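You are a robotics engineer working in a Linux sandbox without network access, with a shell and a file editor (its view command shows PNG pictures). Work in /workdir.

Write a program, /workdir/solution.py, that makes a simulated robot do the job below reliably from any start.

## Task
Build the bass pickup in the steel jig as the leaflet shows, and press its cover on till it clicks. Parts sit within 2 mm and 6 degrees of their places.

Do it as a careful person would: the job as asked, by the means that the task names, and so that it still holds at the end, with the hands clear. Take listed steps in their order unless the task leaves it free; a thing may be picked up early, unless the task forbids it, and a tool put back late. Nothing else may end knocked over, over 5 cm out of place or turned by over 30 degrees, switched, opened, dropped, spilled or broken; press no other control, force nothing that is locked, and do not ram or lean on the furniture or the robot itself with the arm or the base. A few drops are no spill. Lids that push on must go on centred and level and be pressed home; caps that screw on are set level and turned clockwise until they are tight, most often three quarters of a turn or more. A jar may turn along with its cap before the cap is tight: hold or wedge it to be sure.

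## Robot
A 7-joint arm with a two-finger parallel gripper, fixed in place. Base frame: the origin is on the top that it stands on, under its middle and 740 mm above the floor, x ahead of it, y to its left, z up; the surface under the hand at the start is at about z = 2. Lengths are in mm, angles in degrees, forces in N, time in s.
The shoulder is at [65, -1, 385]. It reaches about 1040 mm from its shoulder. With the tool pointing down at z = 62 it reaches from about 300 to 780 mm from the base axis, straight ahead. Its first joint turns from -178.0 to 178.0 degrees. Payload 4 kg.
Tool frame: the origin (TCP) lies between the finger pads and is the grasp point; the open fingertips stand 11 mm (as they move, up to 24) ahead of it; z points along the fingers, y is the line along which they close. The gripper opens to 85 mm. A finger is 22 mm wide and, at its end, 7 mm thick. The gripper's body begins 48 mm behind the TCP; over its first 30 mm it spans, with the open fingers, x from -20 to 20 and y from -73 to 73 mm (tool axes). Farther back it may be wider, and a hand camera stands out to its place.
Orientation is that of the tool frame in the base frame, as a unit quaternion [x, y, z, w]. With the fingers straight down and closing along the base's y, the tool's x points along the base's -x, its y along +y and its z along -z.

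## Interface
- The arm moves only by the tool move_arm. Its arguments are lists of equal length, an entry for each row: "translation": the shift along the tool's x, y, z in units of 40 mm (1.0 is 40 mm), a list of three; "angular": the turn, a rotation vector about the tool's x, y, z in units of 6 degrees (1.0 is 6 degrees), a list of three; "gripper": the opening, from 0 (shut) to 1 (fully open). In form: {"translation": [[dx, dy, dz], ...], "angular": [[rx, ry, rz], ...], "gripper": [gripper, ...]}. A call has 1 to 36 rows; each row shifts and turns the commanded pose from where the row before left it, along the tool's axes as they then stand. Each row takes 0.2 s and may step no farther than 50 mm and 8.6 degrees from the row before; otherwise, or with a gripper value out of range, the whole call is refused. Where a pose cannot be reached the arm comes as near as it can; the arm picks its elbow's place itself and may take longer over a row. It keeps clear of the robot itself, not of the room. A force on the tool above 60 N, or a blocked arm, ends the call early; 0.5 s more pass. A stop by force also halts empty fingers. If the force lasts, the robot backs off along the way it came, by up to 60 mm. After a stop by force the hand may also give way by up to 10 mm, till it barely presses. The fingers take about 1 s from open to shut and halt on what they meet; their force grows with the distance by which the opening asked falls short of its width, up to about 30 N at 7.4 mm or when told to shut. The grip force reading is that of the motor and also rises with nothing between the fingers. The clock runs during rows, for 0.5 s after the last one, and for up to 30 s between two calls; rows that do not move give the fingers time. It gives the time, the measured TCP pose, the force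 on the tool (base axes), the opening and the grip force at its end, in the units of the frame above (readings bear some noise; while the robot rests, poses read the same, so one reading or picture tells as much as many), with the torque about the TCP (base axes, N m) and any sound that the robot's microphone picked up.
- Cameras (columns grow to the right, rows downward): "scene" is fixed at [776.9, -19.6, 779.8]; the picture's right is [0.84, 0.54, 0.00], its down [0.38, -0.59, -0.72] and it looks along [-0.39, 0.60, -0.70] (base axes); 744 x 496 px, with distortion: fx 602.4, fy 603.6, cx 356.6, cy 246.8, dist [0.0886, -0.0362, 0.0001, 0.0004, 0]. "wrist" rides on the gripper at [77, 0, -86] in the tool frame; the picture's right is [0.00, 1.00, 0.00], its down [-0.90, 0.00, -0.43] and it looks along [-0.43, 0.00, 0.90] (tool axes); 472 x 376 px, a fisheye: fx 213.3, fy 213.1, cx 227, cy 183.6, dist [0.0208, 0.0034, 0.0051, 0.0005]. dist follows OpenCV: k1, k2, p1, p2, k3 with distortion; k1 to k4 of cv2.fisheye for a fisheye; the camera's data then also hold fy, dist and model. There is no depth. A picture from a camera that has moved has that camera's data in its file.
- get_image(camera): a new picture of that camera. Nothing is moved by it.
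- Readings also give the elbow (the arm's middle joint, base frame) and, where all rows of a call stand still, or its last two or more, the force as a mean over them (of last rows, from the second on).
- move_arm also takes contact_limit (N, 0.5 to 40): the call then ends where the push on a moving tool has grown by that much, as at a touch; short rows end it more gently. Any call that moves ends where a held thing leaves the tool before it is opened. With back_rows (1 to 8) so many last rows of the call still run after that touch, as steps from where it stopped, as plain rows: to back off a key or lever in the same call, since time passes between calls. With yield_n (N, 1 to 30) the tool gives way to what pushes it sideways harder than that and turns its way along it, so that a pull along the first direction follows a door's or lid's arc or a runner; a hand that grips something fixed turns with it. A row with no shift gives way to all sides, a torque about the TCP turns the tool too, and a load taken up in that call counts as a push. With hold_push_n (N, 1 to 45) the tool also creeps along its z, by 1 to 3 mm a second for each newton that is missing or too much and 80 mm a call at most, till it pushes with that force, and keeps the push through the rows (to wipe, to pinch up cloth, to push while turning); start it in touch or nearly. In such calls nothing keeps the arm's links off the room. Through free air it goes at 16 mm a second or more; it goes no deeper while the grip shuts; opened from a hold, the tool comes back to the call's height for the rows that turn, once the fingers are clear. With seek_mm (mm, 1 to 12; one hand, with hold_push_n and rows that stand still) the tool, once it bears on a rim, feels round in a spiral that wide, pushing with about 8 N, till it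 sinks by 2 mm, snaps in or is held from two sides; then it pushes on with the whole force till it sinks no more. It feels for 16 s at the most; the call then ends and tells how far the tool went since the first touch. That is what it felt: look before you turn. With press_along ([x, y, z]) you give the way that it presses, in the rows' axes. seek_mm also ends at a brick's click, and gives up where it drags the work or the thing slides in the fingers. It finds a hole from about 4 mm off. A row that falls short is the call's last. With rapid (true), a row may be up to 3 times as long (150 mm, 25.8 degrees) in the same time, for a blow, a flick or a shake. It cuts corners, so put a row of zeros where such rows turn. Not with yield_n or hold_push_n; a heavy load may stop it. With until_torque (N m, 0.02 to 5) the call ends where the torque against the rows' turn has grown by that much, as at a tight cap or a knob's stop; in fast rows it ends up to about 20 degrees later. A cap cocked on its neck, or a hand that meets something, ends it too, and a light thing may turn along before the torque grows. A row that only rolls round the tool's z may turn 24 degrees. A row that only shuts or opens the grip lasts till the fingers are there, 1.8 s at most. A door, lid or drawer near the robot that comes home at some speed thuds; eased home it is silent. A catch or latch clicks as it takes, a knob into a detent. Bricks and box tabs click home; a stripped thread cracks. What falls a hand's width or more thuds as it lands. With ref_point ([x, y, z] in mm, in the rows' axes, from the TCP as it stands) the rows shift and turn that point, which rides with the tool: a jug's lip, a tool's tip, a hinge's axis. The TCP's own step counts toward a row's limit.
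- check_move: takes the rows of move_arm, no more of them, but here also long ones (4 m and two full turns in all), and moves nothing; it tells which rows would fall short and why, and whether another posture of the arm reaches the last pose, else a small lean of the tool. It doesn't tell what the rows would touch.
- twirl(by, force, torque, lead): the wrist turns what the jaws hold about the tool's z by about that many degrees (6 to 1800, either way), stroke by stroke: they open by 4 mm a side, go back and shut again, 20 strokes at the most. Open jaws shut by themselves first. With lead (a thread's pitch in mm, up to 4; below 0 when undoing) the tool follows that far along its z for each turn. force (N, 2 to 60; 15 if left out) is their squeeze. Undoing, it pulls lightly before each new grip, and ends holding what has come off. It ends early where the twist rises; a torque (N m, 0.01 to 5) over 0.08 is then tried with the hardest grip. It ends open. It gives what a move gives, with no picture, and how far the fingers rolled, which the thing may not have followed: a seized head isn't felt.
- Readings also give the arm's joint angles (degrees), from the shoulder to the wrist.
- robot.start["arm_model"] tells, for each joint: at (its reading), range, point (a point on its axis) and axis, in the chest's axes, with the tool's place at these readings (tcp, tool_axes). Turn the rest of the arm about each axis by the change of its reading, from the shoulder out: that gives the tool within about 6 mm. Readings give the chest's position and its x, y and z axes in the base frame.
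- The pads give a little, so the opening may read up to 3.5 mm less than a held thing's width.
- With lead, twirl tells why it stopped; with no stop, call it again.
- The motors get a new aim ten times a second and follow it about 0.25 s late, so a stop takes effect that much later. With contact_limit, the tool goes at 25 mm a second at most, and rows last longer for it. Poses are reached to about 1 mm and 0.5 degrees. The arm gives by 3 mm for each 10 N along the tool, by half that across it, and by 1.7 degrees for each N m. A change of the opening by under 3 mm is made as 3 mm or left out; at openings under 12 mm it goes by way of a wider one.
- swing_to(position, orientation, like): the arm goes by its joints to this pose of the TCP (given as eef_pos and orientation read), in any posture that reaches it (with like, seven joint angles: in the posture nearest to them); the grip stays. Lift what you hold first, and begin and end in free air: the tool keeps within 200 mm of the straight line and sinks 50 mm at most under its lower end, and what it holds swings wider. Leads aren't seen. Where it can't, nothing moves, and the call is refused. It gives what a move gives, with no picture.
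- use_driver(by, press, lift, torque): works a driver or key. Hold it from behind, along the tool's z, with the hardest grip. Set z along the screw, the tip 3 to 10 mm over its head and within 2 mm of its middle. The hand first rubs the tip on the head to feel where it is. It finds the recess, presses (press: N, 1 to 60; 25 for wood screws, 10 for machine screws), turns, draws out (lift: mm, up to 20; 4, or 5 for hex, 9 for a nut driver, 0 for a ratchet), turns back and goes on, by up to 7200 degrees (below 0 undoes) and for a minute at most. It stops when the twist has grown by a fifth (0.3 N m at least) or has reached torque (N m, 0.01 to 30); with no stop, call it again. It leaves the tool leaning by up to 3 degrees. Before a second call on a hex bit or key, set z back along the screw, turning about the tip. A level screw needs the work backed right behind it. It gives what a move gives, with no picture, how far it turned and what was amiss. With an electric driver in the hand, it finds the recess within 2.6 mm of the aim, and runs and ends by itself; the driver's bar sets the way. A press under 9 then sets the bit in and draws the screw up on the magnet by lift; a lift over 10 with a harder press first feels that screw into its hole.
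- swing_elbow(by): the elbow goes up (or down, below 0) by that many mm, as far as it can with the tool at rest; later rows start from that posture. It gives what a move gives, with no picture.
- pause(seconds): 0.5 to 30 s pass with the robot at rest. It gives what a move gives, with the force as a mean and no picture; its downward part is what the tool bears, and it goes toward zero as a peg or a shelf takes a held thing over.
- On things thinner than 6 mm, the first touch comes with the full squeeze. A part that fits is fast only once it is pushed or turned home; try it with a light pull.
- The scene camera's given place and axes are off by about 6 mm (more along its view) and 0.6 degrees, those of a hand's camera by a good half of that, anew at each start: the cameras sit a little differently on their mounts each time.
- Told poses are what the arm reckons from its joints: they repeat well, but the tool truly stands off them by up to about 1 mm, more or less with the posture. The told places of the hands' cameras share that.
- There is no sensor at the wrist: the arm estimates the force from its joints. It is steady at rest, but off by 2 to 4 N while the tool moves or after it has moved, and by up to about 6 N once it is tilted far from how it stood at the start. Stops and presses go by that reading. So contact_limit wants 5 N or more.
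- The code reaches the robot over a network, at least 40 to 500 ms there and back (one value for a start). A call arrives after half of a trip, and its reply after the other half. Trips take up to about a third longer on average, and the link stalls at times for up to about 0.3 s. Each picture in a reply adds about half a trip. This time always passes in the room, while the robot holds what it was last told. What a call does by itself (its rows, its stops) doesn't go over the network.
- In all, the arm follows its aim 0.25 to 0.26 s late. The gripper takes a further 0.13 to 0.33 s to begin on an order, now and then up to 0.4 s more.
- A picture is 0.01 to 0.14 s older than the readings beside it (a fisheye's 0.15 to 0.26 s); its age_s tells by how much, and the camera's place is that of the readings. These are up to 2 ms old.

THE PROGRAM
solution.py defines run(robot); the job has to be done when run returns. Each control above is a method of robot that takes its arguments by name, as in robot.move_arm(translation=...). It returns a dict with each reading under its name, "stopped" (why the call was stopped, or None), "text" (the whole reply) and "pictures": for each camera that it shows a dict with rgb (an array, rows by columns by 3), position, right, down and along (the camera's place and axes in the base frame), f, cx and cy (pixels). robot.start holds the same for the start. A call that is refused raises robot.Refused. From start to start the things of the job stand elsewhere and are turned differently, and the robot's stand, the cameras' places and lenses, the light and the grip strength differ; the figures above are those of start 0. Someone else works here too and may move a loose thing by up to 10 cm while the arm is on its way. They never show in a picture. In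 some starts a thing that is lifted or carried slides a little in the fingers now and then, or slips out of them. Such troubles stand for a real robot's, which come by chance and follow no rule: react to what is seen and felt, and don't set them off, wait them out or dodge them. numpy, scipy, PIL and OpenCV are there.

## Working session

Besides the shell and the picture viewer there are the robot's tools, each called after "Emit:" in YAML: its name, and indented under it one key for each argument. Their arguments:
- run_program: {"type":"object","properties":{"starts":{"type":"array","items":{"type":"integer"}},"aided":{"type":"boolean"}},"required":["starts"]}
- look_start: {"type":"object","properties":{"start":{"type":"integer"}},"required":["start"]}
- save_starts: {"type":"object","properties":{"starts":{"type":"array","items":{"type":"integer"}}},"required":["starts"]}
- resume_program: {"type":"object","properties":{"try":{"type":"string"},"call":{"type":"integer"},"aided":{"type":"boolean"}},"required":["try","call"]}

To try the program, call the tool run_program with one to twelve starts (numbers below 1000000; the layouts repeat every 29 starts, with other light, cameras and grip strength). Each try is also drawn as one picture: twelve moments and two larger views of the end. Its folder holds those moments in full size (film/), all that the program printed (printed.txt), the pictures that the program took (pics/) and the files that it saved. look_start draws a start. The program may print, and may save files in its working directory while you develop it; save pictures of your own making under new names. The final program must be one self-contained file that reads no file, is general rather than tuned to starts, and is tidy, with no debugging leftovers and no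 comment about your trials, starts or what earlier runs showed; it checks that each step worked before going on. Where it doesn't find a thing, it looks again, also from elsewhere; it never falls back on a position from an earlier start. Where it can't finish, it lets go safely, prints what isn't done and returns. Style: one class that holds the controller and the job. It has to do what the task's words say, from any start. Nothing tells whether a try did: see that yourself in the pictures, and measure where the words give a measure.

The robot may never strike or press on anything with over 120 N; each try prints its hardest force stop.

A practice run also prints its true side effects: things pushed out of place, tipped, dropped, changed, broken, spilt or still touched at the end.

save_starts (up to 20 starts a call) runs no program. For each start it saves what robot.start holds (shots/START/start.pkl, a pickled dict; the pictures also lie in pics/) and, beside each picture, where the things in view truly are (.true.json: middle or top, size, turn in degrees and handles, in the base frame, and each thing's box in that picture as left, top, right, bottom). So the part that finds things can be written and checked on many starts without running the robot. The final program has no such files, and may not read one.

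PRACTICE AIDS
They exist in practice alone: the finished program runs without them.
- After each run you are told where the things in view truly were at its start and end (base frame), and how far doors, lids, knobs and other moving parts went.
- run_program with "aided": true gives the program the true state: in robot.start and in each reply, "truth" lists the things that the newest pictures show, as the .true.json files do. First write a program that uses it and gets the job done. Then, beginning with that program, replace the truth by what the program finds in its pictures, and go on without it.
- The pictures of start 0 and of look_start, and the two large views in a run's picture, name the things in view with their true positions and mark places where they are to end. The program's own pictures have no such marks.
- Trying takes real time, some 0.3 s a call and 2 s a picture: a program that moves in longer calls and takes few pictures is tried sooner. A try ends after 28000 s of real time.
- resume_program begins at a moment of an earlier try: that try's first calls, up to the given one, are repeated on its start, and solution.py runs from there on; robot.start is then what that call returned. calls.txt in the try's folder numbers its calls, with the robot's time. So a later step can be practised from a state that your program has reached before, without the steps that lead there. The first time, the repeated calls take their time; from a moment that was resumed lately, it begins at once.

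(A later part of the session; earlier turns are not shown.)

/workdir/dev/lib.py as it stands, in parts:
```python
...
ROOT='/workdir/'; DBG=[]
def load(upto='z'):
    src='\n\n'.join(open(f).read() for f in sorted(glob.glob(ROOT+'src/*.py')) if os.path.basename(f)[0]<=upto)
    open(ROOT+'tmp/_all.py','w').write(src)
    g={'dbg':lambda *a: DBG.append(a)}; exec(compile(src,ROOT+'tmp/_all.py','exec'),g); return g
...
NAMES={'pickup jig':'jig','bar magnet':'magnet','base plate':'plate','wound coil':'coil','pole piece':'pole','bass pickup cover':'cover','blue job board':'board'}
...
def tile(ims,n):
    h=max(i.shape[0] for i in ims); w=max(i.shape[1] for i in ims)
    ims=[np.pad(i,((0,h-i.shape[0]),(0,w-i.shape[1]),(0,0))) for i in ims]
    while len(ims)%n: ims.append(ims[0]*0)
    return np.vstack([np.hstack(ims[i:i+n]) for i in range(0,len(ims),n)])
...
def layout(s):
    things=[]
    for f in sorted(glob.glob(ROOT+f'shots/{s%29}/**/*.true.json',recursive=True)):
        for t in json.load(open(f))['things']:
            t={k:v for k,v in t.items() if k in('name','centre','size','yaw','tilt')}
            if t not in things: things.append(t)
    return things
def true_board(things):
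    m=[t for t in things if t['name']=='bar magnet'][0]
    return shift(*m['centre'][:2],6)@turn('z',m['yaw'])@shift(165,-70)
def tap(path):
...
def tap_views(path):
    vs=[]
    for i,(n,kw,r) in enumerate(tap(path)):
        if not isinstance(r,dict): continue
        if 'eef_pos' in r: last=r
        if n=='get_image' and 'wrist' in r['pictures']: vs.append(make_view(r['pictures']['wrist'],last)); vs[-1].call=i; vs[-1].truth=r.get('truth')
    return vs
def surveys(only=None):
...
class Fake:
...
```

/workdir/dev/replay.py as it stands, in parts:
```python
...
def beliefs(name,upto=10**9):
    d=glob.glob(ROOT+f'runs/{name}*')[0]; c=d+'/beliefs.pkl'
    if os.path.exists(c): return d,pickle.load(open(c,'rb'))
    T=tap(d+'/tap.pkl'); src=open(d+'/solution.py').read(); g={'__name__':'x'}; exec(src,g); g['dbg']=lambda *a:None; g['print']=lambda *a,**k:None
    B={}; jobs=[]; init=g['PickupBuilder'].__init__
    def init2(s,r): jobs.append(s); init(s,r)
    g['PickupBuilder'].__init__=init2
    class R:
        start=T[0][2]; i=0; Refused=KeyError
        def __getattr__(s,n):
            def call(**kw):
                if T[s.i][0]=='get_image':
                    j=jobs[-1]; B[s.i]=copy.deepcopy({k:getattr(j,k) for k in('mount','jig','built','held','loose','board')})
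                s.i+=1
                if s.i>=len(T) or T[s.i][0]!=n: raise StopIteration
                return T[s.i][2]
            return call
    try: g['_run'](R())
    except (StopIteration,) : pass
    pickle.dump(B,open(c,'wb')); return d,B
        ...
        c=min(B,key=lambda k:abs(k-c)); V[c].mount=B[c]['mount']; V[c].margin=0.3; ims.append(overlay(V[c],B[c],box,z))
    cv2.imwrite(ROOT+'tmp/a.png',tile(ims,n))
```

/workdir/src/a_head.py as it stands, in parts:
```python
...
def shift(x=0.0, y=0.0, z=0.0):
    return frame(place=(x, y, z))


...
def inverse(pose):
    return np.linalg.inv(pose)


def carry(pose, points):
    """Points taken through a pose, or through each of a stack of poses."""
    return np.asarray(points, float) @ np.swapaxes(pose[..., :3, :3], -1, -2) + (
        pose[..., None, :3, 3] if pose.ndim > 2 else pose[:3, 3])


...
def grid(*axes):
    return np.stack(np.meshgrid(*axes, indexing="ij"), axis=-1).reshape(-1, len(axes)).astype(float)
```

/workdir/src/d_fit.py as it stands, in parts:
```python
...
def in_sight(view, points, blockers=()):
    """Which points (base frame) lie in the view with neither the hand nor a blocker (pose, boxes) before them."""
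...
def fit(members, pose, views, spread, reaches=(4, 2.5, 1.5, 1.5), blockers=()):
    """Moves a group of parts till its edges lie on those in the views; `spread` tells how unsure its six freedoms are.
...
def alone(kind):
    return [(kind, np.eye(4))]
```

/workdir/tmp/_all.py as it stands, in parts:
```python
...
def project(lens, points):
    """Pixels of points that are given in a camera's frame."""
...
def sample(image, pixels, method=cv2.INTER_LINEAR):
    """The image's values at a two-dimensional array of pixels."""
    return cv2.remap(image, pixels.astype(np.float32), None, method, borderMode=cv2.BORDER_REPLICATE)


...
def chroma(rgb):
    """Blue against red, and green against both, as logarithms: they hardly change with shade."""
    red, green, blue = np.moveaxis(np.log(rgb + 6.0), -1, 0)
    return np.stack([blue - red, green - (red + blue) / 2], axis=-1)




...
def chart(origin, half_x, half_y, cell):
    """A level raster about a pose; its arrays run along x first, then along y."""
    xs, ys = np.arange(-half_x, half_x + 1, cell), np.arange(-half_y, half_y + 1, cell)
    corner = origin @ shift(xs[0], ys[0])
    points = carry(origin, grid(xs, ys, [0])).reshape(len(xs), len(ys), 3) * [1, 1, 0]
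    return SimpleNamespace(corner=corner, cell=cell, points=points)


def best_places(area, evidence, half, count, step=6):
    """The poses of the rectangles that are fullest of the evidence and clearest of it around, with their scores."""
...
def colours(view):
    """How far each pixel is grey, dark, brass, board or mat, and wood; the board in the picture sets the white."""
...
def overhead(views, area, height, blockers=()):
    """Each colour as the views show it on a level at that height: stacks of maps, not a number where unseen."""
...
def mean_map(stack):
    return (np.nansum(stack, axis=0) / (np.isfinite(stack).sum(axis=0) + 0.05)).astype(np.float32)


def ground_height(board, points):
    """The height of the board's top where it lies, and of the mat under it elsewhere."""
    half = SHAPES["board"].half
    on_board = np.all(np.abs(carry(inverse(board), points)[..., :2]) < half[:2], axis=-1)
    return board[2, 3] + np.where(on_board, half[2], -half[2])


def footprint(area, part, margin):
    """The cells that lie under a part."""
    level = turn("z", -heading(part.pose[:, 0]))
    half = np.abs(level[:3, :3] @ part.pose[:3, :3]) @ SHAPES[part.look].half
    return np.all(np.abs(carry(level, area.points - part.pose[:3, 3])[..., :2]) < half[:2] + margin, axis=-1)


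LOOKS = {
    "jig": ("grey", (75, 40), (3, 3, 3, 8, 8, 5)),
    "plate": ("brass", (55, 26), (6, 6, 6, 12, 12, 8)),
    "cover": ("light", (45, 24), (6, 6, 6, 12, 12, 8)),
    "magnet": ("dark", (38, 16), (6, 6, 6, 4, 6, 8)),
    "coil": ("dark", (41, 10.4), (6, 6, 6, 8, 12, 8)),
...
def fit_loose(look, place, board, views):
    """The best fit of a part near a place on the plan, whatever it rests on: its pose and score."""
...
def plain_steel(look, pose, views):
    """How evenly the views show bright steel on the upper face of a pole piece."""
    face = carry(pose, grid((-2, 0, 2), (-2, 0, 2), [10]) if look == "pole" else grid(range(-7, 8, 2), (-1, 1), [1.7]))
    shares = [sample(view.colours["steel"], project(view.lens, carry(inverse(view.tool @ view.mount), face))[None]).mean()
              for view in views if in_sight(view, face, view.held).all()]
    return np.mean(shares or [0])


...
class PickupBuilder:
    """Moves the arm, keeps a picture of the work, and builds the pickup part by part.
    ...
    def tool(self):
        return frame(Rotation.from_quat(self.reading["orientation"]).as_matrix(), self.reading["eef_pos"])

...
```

```bash
cd /workdir; grep -v "  move" runs/015_start58/dbg.txt | grep -vE " jig | hold " | cut -c1-330
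```

```text
16  inspected 0.67 [364.9  486.65  17.04] 0.44335688830486014
16 STEP magnet 1 34.5
18  sighted magnet 0.9 1.0 [-1.05  0.18  1.42  0.47 -1.01  0.12]
18  grasp [  1.93   0.   -23.21   0.   -15.    -0.  ] 45.0 11
26  seat magnet drop 0.0 gap -0.1 [ 0.62  0.14 -0.97  1.13  1.34  0.19]
29  seated 0.84 [ 1.41 -0.75 -0.12  0.    0.02  0.16]
30  felt -1.4 -0.4
30 STEP plate 1 54.4
32  sighted plate 0.88 1.0 [-1.48  0.48  0.49  1.39 -0.01  0.03]
32  grasp [  0.03  -0.   -18.29  -0.    -0.     0.  ] 65.0 12
40  seat plate drop 0.0 gap -0.3 [ 0.94 -0.72 -0.65  0.2  -0.3   0.09]
43  seated 0.85 [ 0.83 -0.55 -0.23  0.01  0.03  0.14]
44  felt -1.3 -0.1
44 STEP coil 2 77.9
46  sighted coil 0.87 1.0 [-0.04  0.23 -1.11  0.56 -1.33 -0.08]
46  grasp [ -0.     0.   -24.89  -0.    -0.     0.  ] 33.8 4
54  seat coil drop 0.0 gap 1.0 [ 0.23 -0.21  0.74 -0.13  0.3  -0.15]
57  seated 0.81 [-0.22 -0.39 -0.02  0.   -0.    0.12]
58  felt -0.6 0.7
58 STEP coil 1 101.8
60  sighted coil 0.72 1.0 [-3.48  0.99 -0.21 -0.3   1.09 -0.59]
60  grasp [  22.91   -3.39  -26.98   30.94  -12.27 -175.48] 33.8 59
66 SETBACK the fingers missed the coil
79 survey cover 172,646,12 t6 0.60; coil 440,717,16 t20 0.43; pole 454,252,11 t1 0.63; pole 305,341,19 t0 0.56; pole 455,325,11 t3 0.55; pole 231,390,18 t3 0.53; pole 334,383,18 t2 0.52; pole 181,337,10 t2 0.41; lying pole 208,226,6 t0 0.36; pole 174,524,10 t2 0.24;
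79 STEP coil 1 130.0
81  sighted coil 0.51 1.0 [-5.39  3.81  8.24 -8.17 10.98 -1.36]
81  grasp [  -0.      0.    -24.89   -0.      0.   -180.  ] 33.8 18
86 SETBACK the fingers missed the coil
99 survey cover 176,646,16 t7 0.73; coil 438,721,19 t9 0.44; pole 455,325,10 t1 0.60; pole 232,391,19 t2 0.60; pole 334,383,18 t0 0.54; pole 305,342,18 t0 0.53; pole 454,252,11 t1 0.52; lying pole 208,227,6 t0 0.36; pole 175,524,11 t4 0.33; lying pole 396,133,6 t0 0.24;
99 STEP coil 1 163.2
101  sighted coil 0.44 1.0 [-0.16  2.39 -6.05 -9.04  1.89  0.32]
101 SETBACK the coil is not where it was
114 survey cover 175,646,15 t7 0.63; coil 436,723,22 t17 0.39; pole 232,391,19 t1 0.54; pole 456,324,11 t1 0.53; pole 334,382,18 t1 0.53; pole 305,341,18 t1 0.52; pole 455,251,11 t2 0.51; pole 181,338,10 t3 0.36; lying pole 208,227,6 t0 0.27; pole 175,524,11 t4 0.25;
114 STEP coil 1 189.9
116  sighted coil 0.43 1.0 [-7.51  6.38 -8.33  8.03 -0.3   0.69]
116 SETBACK the coil is not where it was
129 survey cover 175,646,15 t7 0.65; coil 439,722,18 t8 0.42; pole 455,325,11 t1 0.57; pole 333,382,20 t1 0.52; pole 454,252,11 t3 0.51; pole 305,341,18 t1 0.50; pole 231,390,18 t2 0.49; lying pole 205,226,6 t0 0.39; lying pole 395,132,6 t0 0.20; lying pole 364,132,6 t0 0.20;
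129 STEP coil 1 216.0
131  sighted coil 0.68 1.0 [-0.53 -1.4  -4.82  1.08  1.66 -1.98]
131  grasp [  0.     1.23 -15.84 -15.69  15.69  89.  ] 85.0 127
135  park [361.03 618.65  33.65] (array([20.  , -0.05,  0.  ]), np.float64(89.84523517512037)) 0.0
139 STEP coil 1 241.1
141  sighted coil 0.83 1.0 [-1.04 10.75 -0.31  1.67  0.29 -0.21]
141  grasp [   0.      0.    -24.89    0.      0.   -180.  ] 33.8 15
149  seat coil drop 7.5 gap 7.3 [ 0.12  0.02  7.18  0.89  0.23 -0.22]
152  seated 0.69 [ 0.08  0.04  0.05 -0.    0.01 -0.1 ]
153  felt -0.4 0.7
153 STEP pole 8 265.2
155  sighted pole 0.53 1.0 [-0.78  1.32 -0.02  2.08 -0.42 -0.  ]
155  grasp [ -0.    0.  -26.1  -0.   -0.   75. ] 22.5 7
162  seat pole drop 4.5 gap 3.9 [-0.29  0.11  3.85 -0.03  0.16  0.36]
165  felt -0.1 0.9
165 STEP pole 7 287.8
167  sighted pole 0.74 0.86 [-1.23  0.25 -0.12  1.75  0.61 -0.  ]
167  grasp [  0.    0.  -26.1   0.   -0.   90. ] 22.5 7
174  seat pole drop 4.1 gap 4.7 [-0.42 -0.09  4.69  0.11  0.13  0.17]
177  felt -0.2 0.6
177 STEP pole 6 308.4
179  sighted pole 0.51 1.0 [-0.79  0.42 -0.05  0.81 -0.91 -0.  ]
179  grasp [  0.18   0.68 -26.96   3.27  -4.26  74.95] 22.5 12
186  seat pole drop 4.8 gap 13.4 [ 0.17  0.66 13.38  0.14 -0.11  0.28]
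189  seat pole drop 4.7 gap 5.5 [-0.03  0.29  5.45 -0.01 -0.22 -0.03]
192  felt -1.3 -0.7
192 STEP pole 5 334.7
194  sighted pole 0.65 1.0 [-0.83  0.51 -0.07  1.58 -0.61  0.  ]
194  grasp [ -0.18   0.68 -26.96   4.58  -3.52 104.92] 22.5 15
201  seat pole drop 9.7 gap 9.5 [-0.04  0.12  9.54  0.01 -0.05  0.06]
204  felt -0.9 -0.1
204 STEP pole 4 356.8
206  sighted pole 0.65 1.0 [-1.6   0.05 -0.02  1.4  -0.28 -0.  ]
206  grasp [  0.35   0.61 -26.96   2.62  -4.53  59.96] 22.5 12
213  seat pole drop 4.5 gap 3.7 [ 0.45  0.08  3.69 -0.01 -0.03  0.03]
216  felt -1.6 -0.7
216 STEP pole 3 379.9
218  sighted lying pole 0.55 0.56 [-3.18 -0.36  0.49  0.    0.06 -0.16]
218  grasp [ 15.09   0.   -21.39  -0.   -45.     0.  ] 22.5 6
222  park [304.38 637.03  35.5 ] (array([22.61, 38.91, -0.  ]), np.float64(149.8452351751204)) 0.0527589037693279
224   elbow [ 48  82  -6  39 -40  72 117] 398.0 None
227 STEP pole 3 404.2
229  sighted pole 0.55 1.0 [ 1.53  0.38 -0.17 -0.09  2.01 -0.  ]
229  grasp [  0.   -0.  -26.1  -0.    0.  -15. ] 22.5 14
236  seat pole drop 8.7 gap 9.2 [-0.23  0.25  9.15  0.01 -0.23 -0.11]
239  felt -1.3 -0.4
239 STEP pole 2 426.0
241  sighted lying pole 0.48 0.0 [ 3.    3.82  0.36 -0.   -0.02  2.77]
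241 SETBACK the pole is not where it was
254 survey cover 173,646,14 t7 0.65; pole 182,338,10 t4 0.37; pole 174,524,10 t4 0.24;
254 STEP pole 2 450.1
256  sighted pole 0.77 0.18 [-1.59  1.71  0.03  0.75  2.26  0.  ]
256 SETBACK the pole is not where it was
269 survey cover 175,646,16 t7 0.73; pole 176,524,12 t3 0.23; lying pole 397,130,6 t0 0.22;
269 STEP pole 2 471.7
271  sighted pole 0.65 1.0 [-1.95  1.38  0.08 -0.27  1.8   0.  ]
271  grasp [ -0.   -0.  -26.1   0.   -0.   45. ] 22.5 9
278  seat pole drop 4.6 gap 3.7 [ 0.5  -0.18  3.66  0.26 -0.09  0.04]
281  felt -1.3 -0.3
281 STEP pole 1 499.0
283  sighted lying pole 0.36 0.0 [-3.05  2.56  0.35 -0.05 -0.3  32.94]
283 SETBACK the pole is not where it was
296 survey cover 175,646,15 t7 0.71; pole 181,338,11 t2 0.39;
296 STEP pole 1 518.2
298  sighted pole 0.74 0.78 [-2.04  1.39  0.02  0.62  1.32  0.  ]
298  grasp [  1.09   1.89 -28.12   7.85 -13.6   59.64] 22.5 18
305  seat pole drop 7.1 gap 7.7 [ 0.11  0.59  7.72 -0.24 -0.04 -0.07]
308  felt -0.6 0.5
308 STEP cover 1 545.4
310  sighted cover 0.91 1.0 [-0.48  1.09  1.2   0.38  0.16  0.37]
310  grasp [  0.   0. -19.  -0.  -0.   0.] 61.6 4
318  seat cover drop 0.0 gap 0.8 [ 0.14 -0.02  0.68  0.15 -0.15  0.12]
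321  seated 0.7 [-0.48 -0.01  0.5   0.17  0.07 -0.44]
```

```bash
cd /workdir && grep -v "  move" runs/015_start65/dbg.txt | grep -vE " jig | hold " | cut -c1-330
```

```text
16  inspected 0.75 [433.66 418.88  16.95] 8.746616473101433
16 STEP magnet 1 37.2
18  sighted magnet 0.88 1.0 [ 0.75  0.05  0.81  0.45 -0.79  0.24]
18  grasp [  1.93   0.   -23.21   0.   -15.    -0.  ] 45.0 13
26  seat magnet drop 0.1 gap 0.4 [ 1.12  0.07 -1.77  0.92 -3.32  0.25]
29  seated 0.8 [-1.38  0.17 -0.22 -0.   -0.04  0.22]
30  felt -0.5 0.5
30 STEP plate 1 59.8
32  sighted plate 0.86 1.0 [-0.28  0.55  1.1  -0.64 -0.29 -0.07]
32  grasp [  27.31    0.    -19.36   -7.85    0.   -179.83] 65.0 29
38 SETBACK the fingers missed the plate
51 survey plate 209,414,15 t9 0.60; cover 325,612,17 t0 0.60; coil 186,571,11 t14 0.53; lying coil 446,645,11 t87 0.53; pole 302,303,19 t0 0.56; pole 231,196,18 t2 0.55; pole 427,307,19 t3 0.54; pole 390,536,19 t4 0.52; pole 369,171,11 t2 0.47; pole 176,326,10 t1 0.44; pole 176,492,10 t2 0.39; pole 208,329,19 t3 0.37;
51 STEP plate 1 90.6
53  sighted plate 0.85 1.0 [-0.31  0.17  0.81  0.43 -0.36  0.14]
53  grasp [ 27.36   0.   -19.97  -0.     5.    -0.  ] 65.0 32
58 SETBACK the fingers missed the plate
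71 survey plate 207,408,14 t12 0.54; cover 325,612,18 t0 0.71; lying coil 445,645,11 t86 0.56; coil 186,570,11 t15 0.56; pole 231,195,18 t0 0.61; pole 389,537,19 t4 0.52; pole 207,328,17 t2 0.50; pole 301,303,18 t3 0.50; pole 427,307,19 t0 0.48; pole 175,325,9 t3 0.42; pole 369,171,11 t1 0.31; pole 176,492,10 t2 0.30;
71 STEP plate 1 129.4
73  sighted plate 0.89 1.0 [-0.6   0.07  1.21 -0.1   0.11  0.04]
73  grasp [ -29.22    0.    -17.79  -23.49    0.   -178.46] 65.0 24
81  seat plate drop 0.0 gap -0.6 [-0.27 -0.11 -0.63 -0.52  0.07 -0.04]
84  seated 0.83 [ 0.1   0.25 -0.12  0.02 -0.03  0.1 ]
85  felt -1.2 -0.4
85 STEP coil 2 164.8
87  sighted coil 0.87 1.0 [-0.51 -1.63  1.88 -0.95 -0.02 -0.63]
87  grasp [ -0.     0.   -24.89  -0.     0.    -0.  ] 33.8 4
95  seat coil drop 0.0 gap 0.1 [ 0.08 -0.72 -0.26 -0.01  0.51 -0.41]
98  seated 0.73 [ 0.22 -0.17 -0.1   0.   -0.01  0.21]
99  felt -0.8 0.2
99 STEP coil 1 191.2
101  sighted lying coil 0.83 1.0 [-2.06 -0.32  9.63 -1.82 -0.12 -0.36]
101  grasp [ -2.18 -28.52   0.   -89.44  11.77 -11.77] 26.0 6
105 SETBACK the fingers missed the coil
118 survey cover 325,612,17 t0 0.62; lying coil 446,645,11 t86 0.55; pole 301,304,18 t0 0.55; pole 390,536,19 t4 0.51; pole 231,196,18 t3 0.49; pole 427,307,19 t3 0.48; pole 369,171,11 t0 0.44; pole 176,493,10 t2 0.43; pole 208,329,18 t2 0.41; pole 176,325,9 t1 0.31;
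118 STEP coil 1 217.5
120  sighted lying coil 0.69 1.0 [ 0.1  -0.03 -1.13 -0.17  0.08  0.04]
120  grasp [-29.43 -28.04   0.   -89.75   7.85  -7.85] 26.0 19
124  park [329.39 459.92  42.41] (array([-11.25, -41.46,   0.  ]), np.float64(63.9080037419895)) 0.0
126   elbow [ 89  64  11  89  47  45 -59] 239.1 None
129 STEP coil 1 245.5
131  sighted coil 0.81 1.0 [-3.25  6.39  0.08 -0.89  0.49  1.35]
131  grasp [  0.    -0.   -24.89   0.     0.    -0.  ] 33.8 14
139  seat coil drop 8.3 gap 10.4 [-1.08  0.72  9.67  0.16  1.08 -0.31]
141  park [344.26 414.78  38.38] (array([-1.41, -0.01,  0.  ]), np.float64(59.958203118599705)) 0.0
145 STEP coil 1 272.0
147  sighted coil 0.79 1.0 [-1.35 -0.17  0.69 -0.2   0.07 -0.08]
147  grasp [  0.     0.   -24.89  -0.     0.     0.  ] 33.8 13
155  seat coil drop 6.9 gap 7.2 [-0.24 -0.45  6.79  0.16  0.54  0.15]
158  seated 0.76 [-0.18 -0.04  0.    0.   -0.02 -0.16]
159  felt -0.4 0.5
159 STEP pole 8 293.4
161  sighted pole 0.64 1.0 [-0.61  0.11 -0.07  0.08  1.41 -0.  ]
161  grasp [  1.01   1.01 -27.64   3.93  -9.48  44.88] 22.5 14
168  seat pole drop 4.9 gap 5.8 [-0.14  0.01  5.75  0.08 -0.12 -0.18]
171  felt -0.6 0.1
171 STEP pole 7 316.6
173  sighted pole 0.56 1.0 [-0.24  0.52 -0.03  1.35  0.39 -0.  ]
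173  grasp [ -0.5   -0.5  -26.96  -1.96   4.74  44.97] 22.5 10
180  seat pole drop 5.1 gap 4.8 [-0.17  0.59  4.84 -0.   -0.08  0.26]
183  felt -1.0 -0.3
183 STEP pole 6 339.3
185  sighted pole 0.7 0.73 [-0.55  0.92 -0.03  0.43  2.7  -0.  ]
185  grasp [ -0.77   2.88 -28.4   18.3  -14.04 103.8 ] 22.5 21
192  seat pole drop 4.3 gap 4.2 [ 0.82  0.83  4.2   0.07  0.05 -0.1 ]
195  felt -0.6 0.2
195 STEP pole 5 364.3
197  sighted pole 0.63 0.93 [-0.64  0.39  0.05 -1.36 -0.75  0.  ]
197  grasp [  0.71   1.24 -27.64   5.24  -9.07  59.84] 22.5 18
204  seat pole drop 7.9 gap 8.0 [-0.07 -0.21  8.01 -0.33  0.24 -0.1 ]
207  felt -0.8 -0.1
207 STEP pole 4 385.7
209  sighted pole 0.55 0.02 [ 0.    0.26  0.02 -0.62  0.02  0.  ]
209 SETBACK the pole is not where it was
222 survey cover 326,612,18 t0 0.72; pole 208,328,18 t3 0.51; pole 177,325,10 t2 0.30; pole 176,492,10 t2 0.28; lying pole 398,79,6 t0 0.25;
222 STEP pole 4 403.9
224  sighted pole 0.71 0.98 [-0.29  0.49 -0.01 -0.33 -0.13 -0.  ]
224  grasp [  0.71   1.24 -27.64   5.24  -9.07  59.84] 22.5 14
231  seat pole drop 4.9 gap 5.6 [ 0.33 -0.08  5.64 -0.08 -0.09 -0.22]
234  felt -0.4 0.4
234 STEP pole 3 432.6
236  sighted pole 0.59 1.0 [-0.01  0.01 -0.01  0.12 -0.43  0.  ]
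236  grasp [  0.37   1.38 -27.64   6.54  -8.53  74.8 ] 22.5 18
243  seat pole drop 6.7 gap 7.0 [ 0.32 -0.07  6.98  0.08  0.05  0.14]
246  felt -0.4 0.3
246 STEP pole 2 457.1
248  sighted pole 0.62 1.0 [-0.41  0.44 -0.02 -1.04  0.87 -0.  ]
248  grasp [  0.    0.  -26.1   0.   -0.   45. ] 22.5 10
255  seat pole drop 4.8 gap 5.1 [ 0.31 -0.5   5.1   0.24 -0.13  0.17]
258  felt -0.2 0.4
258 STEP pole 1 481.1
260  sighted lying pole 0.53 0.0 [10.58  5.53  0.66 -0.02  0.03  6.84]
260 SETBACK the pole is not where it was
265   elbow [ 23  33 -18 112  17  35  36] 501.3 None
274 survey cover 325,611,18 t0 0.64; pole 370,172,12 t1 0.44;
274 STEP pole 1 509.8
276  sighted pole 0.65 0.01 [-0.9   0.32  0.08  0.78 -2.21 -0.  ]
276 SETBACK the pole is not where it was
289 survey cover 326,612,19 t0 0.73; pole 370,171,10 t4 0.33;
289 STEP pole 1 533.4
291  sighted pole 0.51 0.97 [-0.7   0.8   0.08  2.25 -1.05  0.  ]
291  grasp [  2.11   0.56 -28.12   1.96 -14.91  14.91] 22.5 22
298  seat pole drop 6.3 gap 12.1 [ 0.42 -0.18 12.05  0.21  0.19 -0.26]
301  seat pole drop 6.3 gap 6.1 [ 0.49 -0.18  6.14 -0.09  0.01  0.18]
304  felt -0.1 0.5
304 STEP cover 1 568.5
306  sighted cover 0.92 1.0 [ 0.61 -0.76 -0.66 -0.31 -0.69  0.  ]
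306  grasp [   0.44   -0.    -19.88    7.85    0.   -179.83] 61.6 5
314  seat cover drop 0.0 gap 0.5 [ 0.04  0.16  0.3  -0.05  0.2  -0.26]
317  seated 0.7 [ 0.13 -0.08  0.45  0.08  0.   -0.3 ]
```

```bash
cd /workdir/dev && python - <<'EOF'
from replay import *
ims=[]
for name,calls in (('015_start58',(256,298,167,218,241,283)),('015_start65',(209,276,224,291,185,260))):
    d=glob.glob(ROOT+f'runs/{name}*')[0]; V={v.call:v for v in tap_views(d+'/tap.pkl')}
    for c in calls:
        im=cv2.resize(np.ascontiguousarray(V[c].lens['rgb'][130:250,170:290,::-1]),None,fx=2.7,fy=2.7,interpolation=cv2.INTER_CUBIC); cv2.putText(im,str(c),(5,20),0,0.7,(0,255,255),2); ims.append(im)
cv2.imwrite(ROOT+'tmp/a.png',tile(ims,6))
EOF
```

```text
(no output)
```

View /workdir/tmp/a.png

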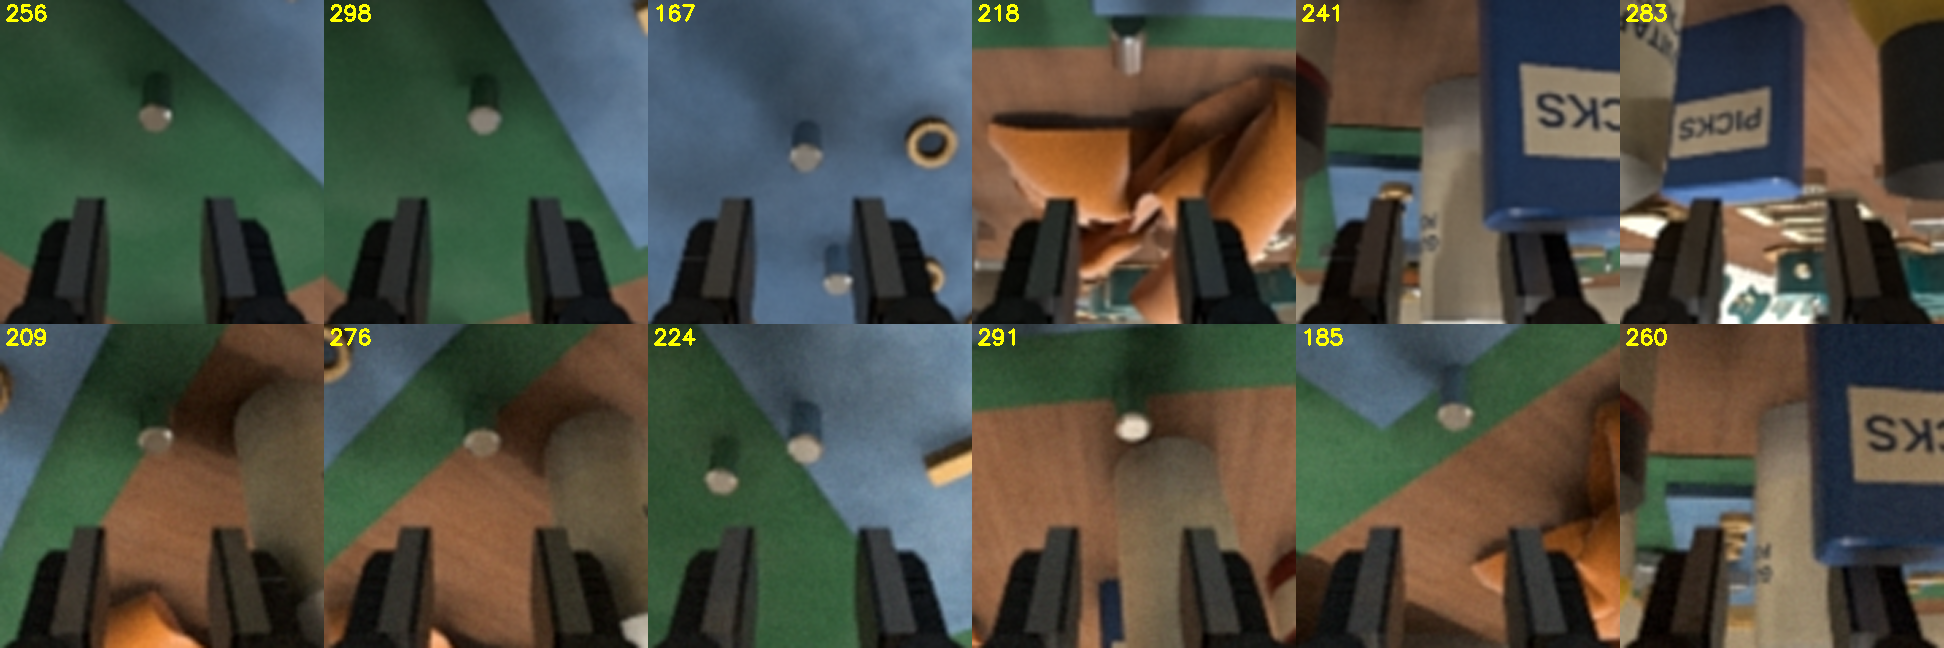

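```bash
cd /workdir/dev && cat tpole.py tfind.py; python - <<'EOF'
from lib import *
hs=[]
for s in range(29):
    L=layout(s); B=true_board(L); out=[]
    for t in L:
        if t['name'] in NAMES and 'board' not in t['name']:
            p=carry(inverse(B),t['centre']); d=np.maximum(np.abs(p[:2])-[235,117.5],0)
            out.append((round(d[0]),round(d[1])))
    out=np.array(out); print(s,out.max(0),len(out),end=' | ')
EOF
```

```text
from lib import *
np.set_printoptions(precision=2,suppress=True,linewidth=200)
F={}
for s,vs in surveys():
    L=layout(s)
    for v in vs:
        v.colours=colours(v); v.held=[]
        rgb=cv2.GaussianBlur(v.image,(0,0),.6); t=chroma(rgb); li=rgb.mean(2); m=(t[...,0]>.25)&(abs(t[...,1])<.17)&(li>50)
        v.t=np.dstack([t-np.median(t[m],0)+[.45,.02],li*125/np.median(li[m])]).astype(np.float32)
    b=true_board(L); b,sc=fit(alone('board'),b,vs,np.array([15,15,2,.1,.1,3]),(5,3,2))
    area=chart(b,340,260,2); DBG.clear()
    parts=find_parts(vs,b,area,dict(jig=1,plate=1,cover=1,magnet=1,coil=2))
    g=ground_height(b,area.points); taken=np.any([footprint(area,p,3) for p in parts],0)
    for look,h in (('pole',20),('lying pole',6.5)):
        lv={k:mean_map(m) for k,m in overhead(vs,area,g+h).items()}
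        ev=np.where(taken,-.3,.7*lv['grey']-.3*lv['ground']).astype(np.float32)
        for place,match in best_places(area,ev,np.array(LOOKS[look][1]),22):
            if match<.35: continue
            pose,score=fit_loose(look,place,b,vs)
            T=min((t for t in L if t['name']=='pole piece'),key=lambda t:np.linalg.norm(t['centre']-pose[:3,3]))
            d=np.linalg.norm(T['centre']-pose[:3,3]); ok=d<5 and (T['tilt']>60)==(look!='pole')
            P=carry(pose,grid((-2,0,2),(-2,0,2),[10]) if look=='pole' else grid(range(-7,8,2),(-1,1),[1.7]))
            Q=carry(pose,grid(range(-8,9,2),range(-8,9,2),[-5 if look=='pole' else 0]))
            f=[]
            for v in vs:
                if in_sight(v,P).all():
                    ic=inverse(v.tool@v.mount); a=sample(v.t,project(v.lens,carry(ic,P))[None])[0]; q=sample(v.t,project(v.lens,carry(ic,Q))[None])[0]
                    f.append([a[:,0].mean(),a[:,0].std(),a[:,2].mean()/100,a[:,2].std()/a[:,2].mean(),q[:,0].min()])
            if f: F.setdefault((look,'true' if ok else 'other pose' if d<14 else 'false'),[]).append([match,score,*np.mean(f,0),len(f),s,T['tilt']])
pickle.dump(F,open(ROOT+'tmp/F.pkl','wb'))
print('match score tint tintsd light lightsd mintint n')
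for k,v in sorted(F.items()):
    v=np.array(v); print(k,len(v))
    for q in (0,5,50,95,100): print('    ',q,np.percentile(v[:,:8],q,axis=0))
    if k==('pole','true'): print(v[v[:,9]>10])
from lib import *
import time
np.set_printoptions(precision=1,suppress=True,linewidth=200)
stats={}
for s,vs in surveys(list(map(int,sys.argv[1:]))):
    t0=time.time(); L=layout(s); B0=true_board(L); DBG.clear()
    for v in vs: v.colours=colours(v); v.held=[]
    st=pickle.load(open(ROOT+f'shots/{s%29}/start.pkl','rb')); b=find_board(list(st['pictures'].values()))
    b,sc=fit(alone('board'),b,vs,np.array([15,15,2,.1,.1,3]),(16,12,8,5,3,2))
    area=chart(b,340,260,2); off=b[:3,3]-B0[:3,3]
    parts=find_parts(vs,b,area,dict(jig=1,plate=1,cover=1,magnet=1,coil=2,pole=8))
    print(s,off,len(parts),end=' ')
    for p in parts:
        T=min((t for t in L if NAMES.get(t['name'])==p.kind),key=lambda t:np.linalg.norm(t['centre']-p.pose[:3,3]))
        e=(p.pose@shift(z={'jig':7,'plate':4.5}.get(p.kind,0)))[:3,3]-T['centre']-off; tl=tilt(p.pose) if p.look!='lying pole' else 90; et=tl-min(T['tilt'],180-T['tilt'])
        bad=np.linalg.norm(e)>3 or abs(et)>6
        if bad: print('BAD',p.look,e,'%.0f/%d m%.2f s%.2f'%(tl,T['tilt'],p.match,p.score),end='|')
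        else: stats.setdefault(p.look,[]).append([*e,et,p.match*10,p.score*10])
    r=sorted(DBG,key=lambda a:-a[2]*a[3])[:2]; print([(a[1],float(round(a[2]*a[3],2))) for a in r],round(time.time()-t0))
for k,v in stats.items(): v=np.array(v); print(k,len(v),'mean',v.mean(0),'sd',v.std(0),'min merit',(v[:,4]*v[:,5]).min().round()/100)
0 [19 23] 14 | 1 [21 22] 14 | 2 [ 0 19] 14 | 3 [ 9 21] 14 | 4 [13 14] 14 | 5 [ 0 21] 14 | 6 [ 0 22] 14 | 7 [24 21] 14 | 8 [12 15] 14 | 9 [15 16] 14 | 10 [ 0 21] 14 | 11 [ 0 17] 14 | 12 [24 26] 14 | 13 [13 22] 14 | 14 [22 22] 14 | 15 [23 22] 14 | 16 [24 22] 14 | 17 [12 21] 14 | 18 [23 21] 14 | 19 [19 22] 14 | 20 [22 22] 14 | 21 [ 0 18] 14 | 22 [20 14] 14 | 23 [ 0 20] 14 | 24 [11 20] 14 | 25 [23  2] 14 | 26 [12 18] 14 | 27 [22 22] 14 | 28 [17 16] 14 | 
```

```bash
cd /workdir/dev && cat > tcol.py <<'EOF'
from replay import *
np.set_printoptions(precision=2,suppress=True,linewidth=200)
def tints(v):
    rgb=cv2.GaussianBlur(v.lens['rgb'].astype(np.float32),(0,0),.6); t=chroma(rgb); li=rgb.mean(2); m=(t[...,0]>.25)&(abs(t[...,1])<.17)&(li>50)
    return np.dstack([t-np.median(t[m],0)+[.45,.02],li*125/np.median(li[m])]).astype(np.float32),m.sum(),np.r_[np.median(t[m],0),np.median(li[m])]
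for s,vs in surveys():
    L=layout(s); rows=[]; wb=[]
    b,sc=fit(alone('board'),true_board(L),vs,np.array([15,15,2,.1,.1,3]),(5,3,2))
    for v in vs: v.t,n,w=tints(v); wb.append(w); v.colours=colours(v)
    for t in L:
        if t['name']=='pole piece' and (t['tilt']<10 or t['tilt']>170):
            pose,score=fit(alone('pole'),shift(*t['centre']),vs,(3,3,1,3,3,.01),(3,2,1.5))
            P=carry(pose,grid((-2,0,2),(-2,0,2),[10]))
            for v in vs:
                if in_sight(v,P).all():
                    px=project(v.lens,carry(inverse(v.tool@v.mount),P))[None]
                    rows.append([*sample(v.t,px)[0].mean(0),sample(v.colours['steel'],px).mean()])
    rows=np.array(rows); wb=np.array(wb)
    print(s,len(rows),'blue',np.percentile(rows[:,0],(5,50,95)),'green',np.percentile(rows[:,1],(5,50,95)),'light',np.percentile(rows[:,2],(5,50,95)).round(),'steel',rows[:,3].mean().round(2),'wb',wb.mean(0),wb.std(0))
for name,calls in (('015_start58',(256,298,167)),('015_start65',(209,276,224,291,185))):
    d=glob.glob(ROOT+f'runs/{name}*')[0]; V={v.call:v for v in tap_views(d+'/tap.pkl')}
    for c in calls:
        v=V[c]; v.mount=np.load(d+'/mount.npy'); t,n,w=tints(v)
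        T=min((t_ for t_ in v.truth if t_['name']=='pole piece'),key=lambda t_:np.linalg.norm(t_['centre']-v.tool[:3,3]))
        pose,score=fit(alone('pole'),shift(*T['centre']),[v],(3,3,1,3,3,.01),(5,3,2,1.5))
        px=project(v.lens,carry(inverse(v.tool@v.mount)@pose,grid((-2,0,2),(-2,0,2),[10])))[None]
        print(c,sample(t,px)[0].mean(0),n,w,round(score,2))
EOF
python tcol.py
```

```text
29 22 blue [-0.05  0.1   0.18] green [0.01 0.03 0.09] light [125. 155. 180.] steel 0.96 wb [  0.28   0.01 163.66] [ 0.01  0.   16.68]
30 18 blue [0.02 0.08 0.14] green [0.   0.01 0.03] light [138. 180. 206.] steel 0.99 wb [  0.34   0.02 149.4 ] [ 0.01  0.   11.93]
44 24 blue [-0.06  0.06  0.17] green [-0.02  0.    0.07] light [124. 182. 219.] steel 0.97 wb [  0.29   0.04 146.91] [ 0.01  0.   12.  ]
50 25 blue [-0.06  0.12  0.17] green [0.   0.01 0.07] light [134. 205. 232.] steel 0.97 wb [  0.31   0.01 130.43] [ 0.01  0.   10.47]
52 24 blue [-0.1   0.03  0.16] green [-0.01  0.02  0.06] light [130. 172. 233.] steel 0.95 wb [  0.3    0.03 135.95] [ 0.01  0.   13.08]
55 22 blue [-0.07  0.04  0.09] green [0.   0.01 0.06] light [134. 184. 226.] steel 0.97 wb [  0.39   0.02 130.55] [ 0.01  0.   11.95]
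10 21 blue [-0.01  0.1   0.17] green [-0.    0.01  0.04] light [129. 214. 245.] steel 0.99 wb [  0.28   0.01 125.85] [ 0.01  0.   10.54]
11 17 blue [0.04 0.15 0.21] green [-0.02 -0.    0.02] light [138. 178. 218.] steel 0.95 wb [  0.31   0.04 152.18] [ 0.01  0.   12.52]
13 24 blue [-0.08  0.03  0.07] green [0.01 0.03 0.07] light [124. 151. 198.] steel 0.96 wb [  0.42  -0.01 153.72] [ 0.01  0.   12.66]
14 23 blue [-0.04  0.06  0.11] green [-0.    0.01  0.06] light [134. 196. 239.] steel 0.98 wb [  0.36   0.01 127.86] [ 0.01  0.   13.37]
16 21 blue [-0.07  0.02  0.09] green [0.   0.03 0.09] light [124. 165. 222.] steel 0.95 wb [  0.36   0.02 135.72] [ 0.01  0.   16.86]
17 20 blue [-0.    0.06  0.13] green [-0.    0.01  0.06] light [135. 200. 225.] steel 0.99 wb [  0.36   0.02 135.46] [0.01 0.   5.79]
18 22 blue [-0.05  0.06  0.11] green [-0.01 -0.    0.06] light [135. 215. 247.] steel 0.98 wb [  0.38   0.04 123.83] [ 0.01  0.   12.72]
2 23 blue [-0.07  0.04  0.1 ] green [-0.    0.01  0.07] light [126. 171. 261.] steel 0.97 wb [  0.34   0.02 112.55] [0.01 0.   7.64]
20 19 blue [-0.08  0.01  0.08] green [0.   0.02 0.06] light [133. 161. 181.] steel 0.97 wb [  0.46   0.02 162.29] [ 0.01  0.   16.35]
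7 25 blue [-0.11  0.01  0.1 ] green [0.   0.01 0.07] light [134. 170. 237.] steel 0.94 wb [  0.38   0.01 116.73] [0.01 0.   7.33]
8 18 blue [-0.08  0.05  0.17] green [-0.02  0.    0.06] light [141. 209. 253.] steel 0.96 wb [  0.29   0.05 120.52] [0.01 0.   9.  ]
44 29 blue [-0.04  0.1   0.18] green [-0.02 -0.    0.08] light [126. 186. 221.] steel 0.97 wb [  0.29   0.04 145.38] [ 0.01  0.   12.77]Traceback (most recent call last):
  File "/workdir/dev/tcol.py", line 19, in <module>
    print(s,len(rows),'blue',np.percentile(rows[:,0],(5,50,95)),'green',np.percentile(rows[:,1],(5,50,95)),'light',np.percentile(rows[:,2],(5,50,95)).round(),'steel',rows[:,3].mean().round(2),'wb',wb.mean(0),wb.std(0))
                                           ~~~~^^^^^
IndexError: too many indices for array: array is 1-dimensional, but 2 were indexed
```

```bash
cd /workdir/dev && sed -i 's/^for s,vs in surveys():/for s,vs in surveys([58,65]):/' tcol.py && python tcol.py
```

```text
58 21 blue [-0.1   0.03  0.08] green [0.   0.02 0.08] light [121. 210. 245.] steel 0.93 wb [  0.42   0.02 121.2 ] [ 0.01  0.   12.25]
65 24 blue [-0.08  0.03  0.11] green [-0.01  0.01  0.08] light [132. 164. 249.] steel 0.96 wb [  0.33   0.03 126.33] [ 0.01  0.   11.69]
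256 [-0.2   0.04 97.08] 44891 [  0.42   0.02 127.9 ] 0.76
298 [ -0.09   0.03 112.49] 43014 [  0.41   0.02 136.37] 0.74
167 [ -0.09   0.01 135.68] 47485 [  0.44   0.02 112.56] 0.74
209 [-0.28  0.03 99.22] 34460 [  0.37   0.03 115.47] 0.55
276 [ -0.29   0.02 114.99] 37067 [  0.36   0.03 113.03] 0.66
224 [ -0.06   0.01 128.54] 51323 [  0.32   0.03 147.81] 0.7
291 [ -0.05   0.   223.38] 29041 [  0.32   0.03 111.2 ] 0.51
185 [ -0.12   0.02 150.92] 34578 [  0.32   0.03 102.75] 0.66
```

```bash
cd /workdir/dev && cat >> lib.py <<'EOF'
_V={}
def run_dir(name): return glob.glob(ROOT+f'runs/{name}*')[0]
def run_views(name):
    if name not in _V: _V[name]={v.call:v for v in tap_views(run_dir(name)+'/tap.pkl')}
    return _V[name]
def state(name,call):
    """the builder as it stood at the newest STEP at or before the call (or the first)"""
    d=run_dir(name); cs=sorted(int(f.split('_')[-1][:-4]) for f in glob.glob(d+'/state_*.pkl')); c=max([k for k in cs if k<=call] or cs[:1])
    s=int(d.split('start')[-1]); j=PickupBuilder(Fake(pickle.load(open(ROOT+f'shots/{s%29}/start.pkl','rb'))))
    j.__dict__.update(pickle.load(open(d+f'/state_{c}.pkl','rb'))); j.area=chart(j.board,380,320,2); j.suspects=j.suspects.astype(np.float32)
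    for v in run_views(name).values(): v.mount=j.mount
    return j
def survey_views(name,call):
    V=run_views(name); vs=[V[c] for c in sorted(V) if c<=call][-6:]
    for v in vs: v.colours=colours(v)
    return vs
EOF
cat > tcand.py <<'EOF'
from lib import *
np.set_printoptions(precision=2,suppress=True,linewidth=200)
name,call=sys.argv[1],int(sys.argv[2]); j=state(name,call); vs=survey_views(name,call); area=j.area
g=ground_height(j.board,area.points); taken=footprint(area,SimpleNamespace(look='jig',pose=j.jig),3)
print([t['centre'] for v in vs[2:3] for t in v.truth if t['name']=='pole piece'])
ims=[]
for look,h in (('pole',20),('lying pole',6.5)):
    lv={k:mean_map(m) for k,m in overhead(vs,area,g+h).items()}
    ev=np.where(taken,-.3,.7*lv['steel']-.3*lv['ground']).astype(np.float32); ims.append(cv2.resize(np.uint8((ev+.3)*255),None,fx=2,fy=2))
    for place,match in best_places(area,ev,np.array(LOOKS[look][1]),10):
        pose,score=fit_loose(look,place,j.board,vs); print(look,pose[:3,3].round(),'match %.2f score %.2f steel %.2f'%(match,score,plain_steel(look,pose,vs)))
cv2.imwrite(ROOT+'tmp/a.png',np.hstack(ims))
EOF
python tcand.py 015_start58 269
```

```text
[[367.0, 472.0, 38.0], [182.0, 336.0, 12.0], [383.0, 462.0, 38.0], [395.0, 479.0, 38.0], [363.0, 500.0, 38.0], [352.0, 483.0, 38.0], [176.0, 522.0, 12.0], [379.0, 490.0, 38.0]]
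pole [176. 525.  12.] match 0.70 score 0.73 steel 0.67
pole [181. 338.  11.] match 0.66 score 0.63 steel 0.69
pole [137. 667.  11.] match 0.58 score 0.35 steel 0.92
pole [179. 602.  13.] match 0.53 score 0.32 steel 0.95
pole [167. 690.  13.] match 0.51 score 0.33 steel 0.86
pole [396. 139.  12.] match 0.48 score 0.39 steel 0.96
pole [158. 633.  12.] match 0.46 score 0.36 steel 0.95
pole [394. 148.  12.] match 0.46 score 0.32 steel 1.00
pole [169. 617.  13.] match 0.46 score 0.33 steel 0.96
pole [147. 650.  12.] match 0.45 score 0.36 steel 0.92
lying pole [211. 620.  15.] match 0.57 score 0.54 steel 0.95
lying pole [211. 625.  15.] match 0.53 score 0.28 steel 0.91
lying pole [398. 131.   7.] match 0.50 score 0.48 steel 0.97
lying pole [393. 144.   7.] match 0.49 score 0.35 steel 0.95
lying pole [133. 662.   7.] match 0.47 score 0.28 steel 0.93
lying pole [397. 269.  15.] match 0.47 score 0.38 steel 0.36
lying pole [207. 616.  15.] match 0.47 score 0.56 steel 0.96
lying pole [364. 132.   7.] match 0.46 score 0.50 steel 0.88
lying pole [405. 275.  14.] match 0.46 score 0.39 steel 0.23
lying pole [396. 133.   7.] match 0.45 score 0.48 steel 1.00
```

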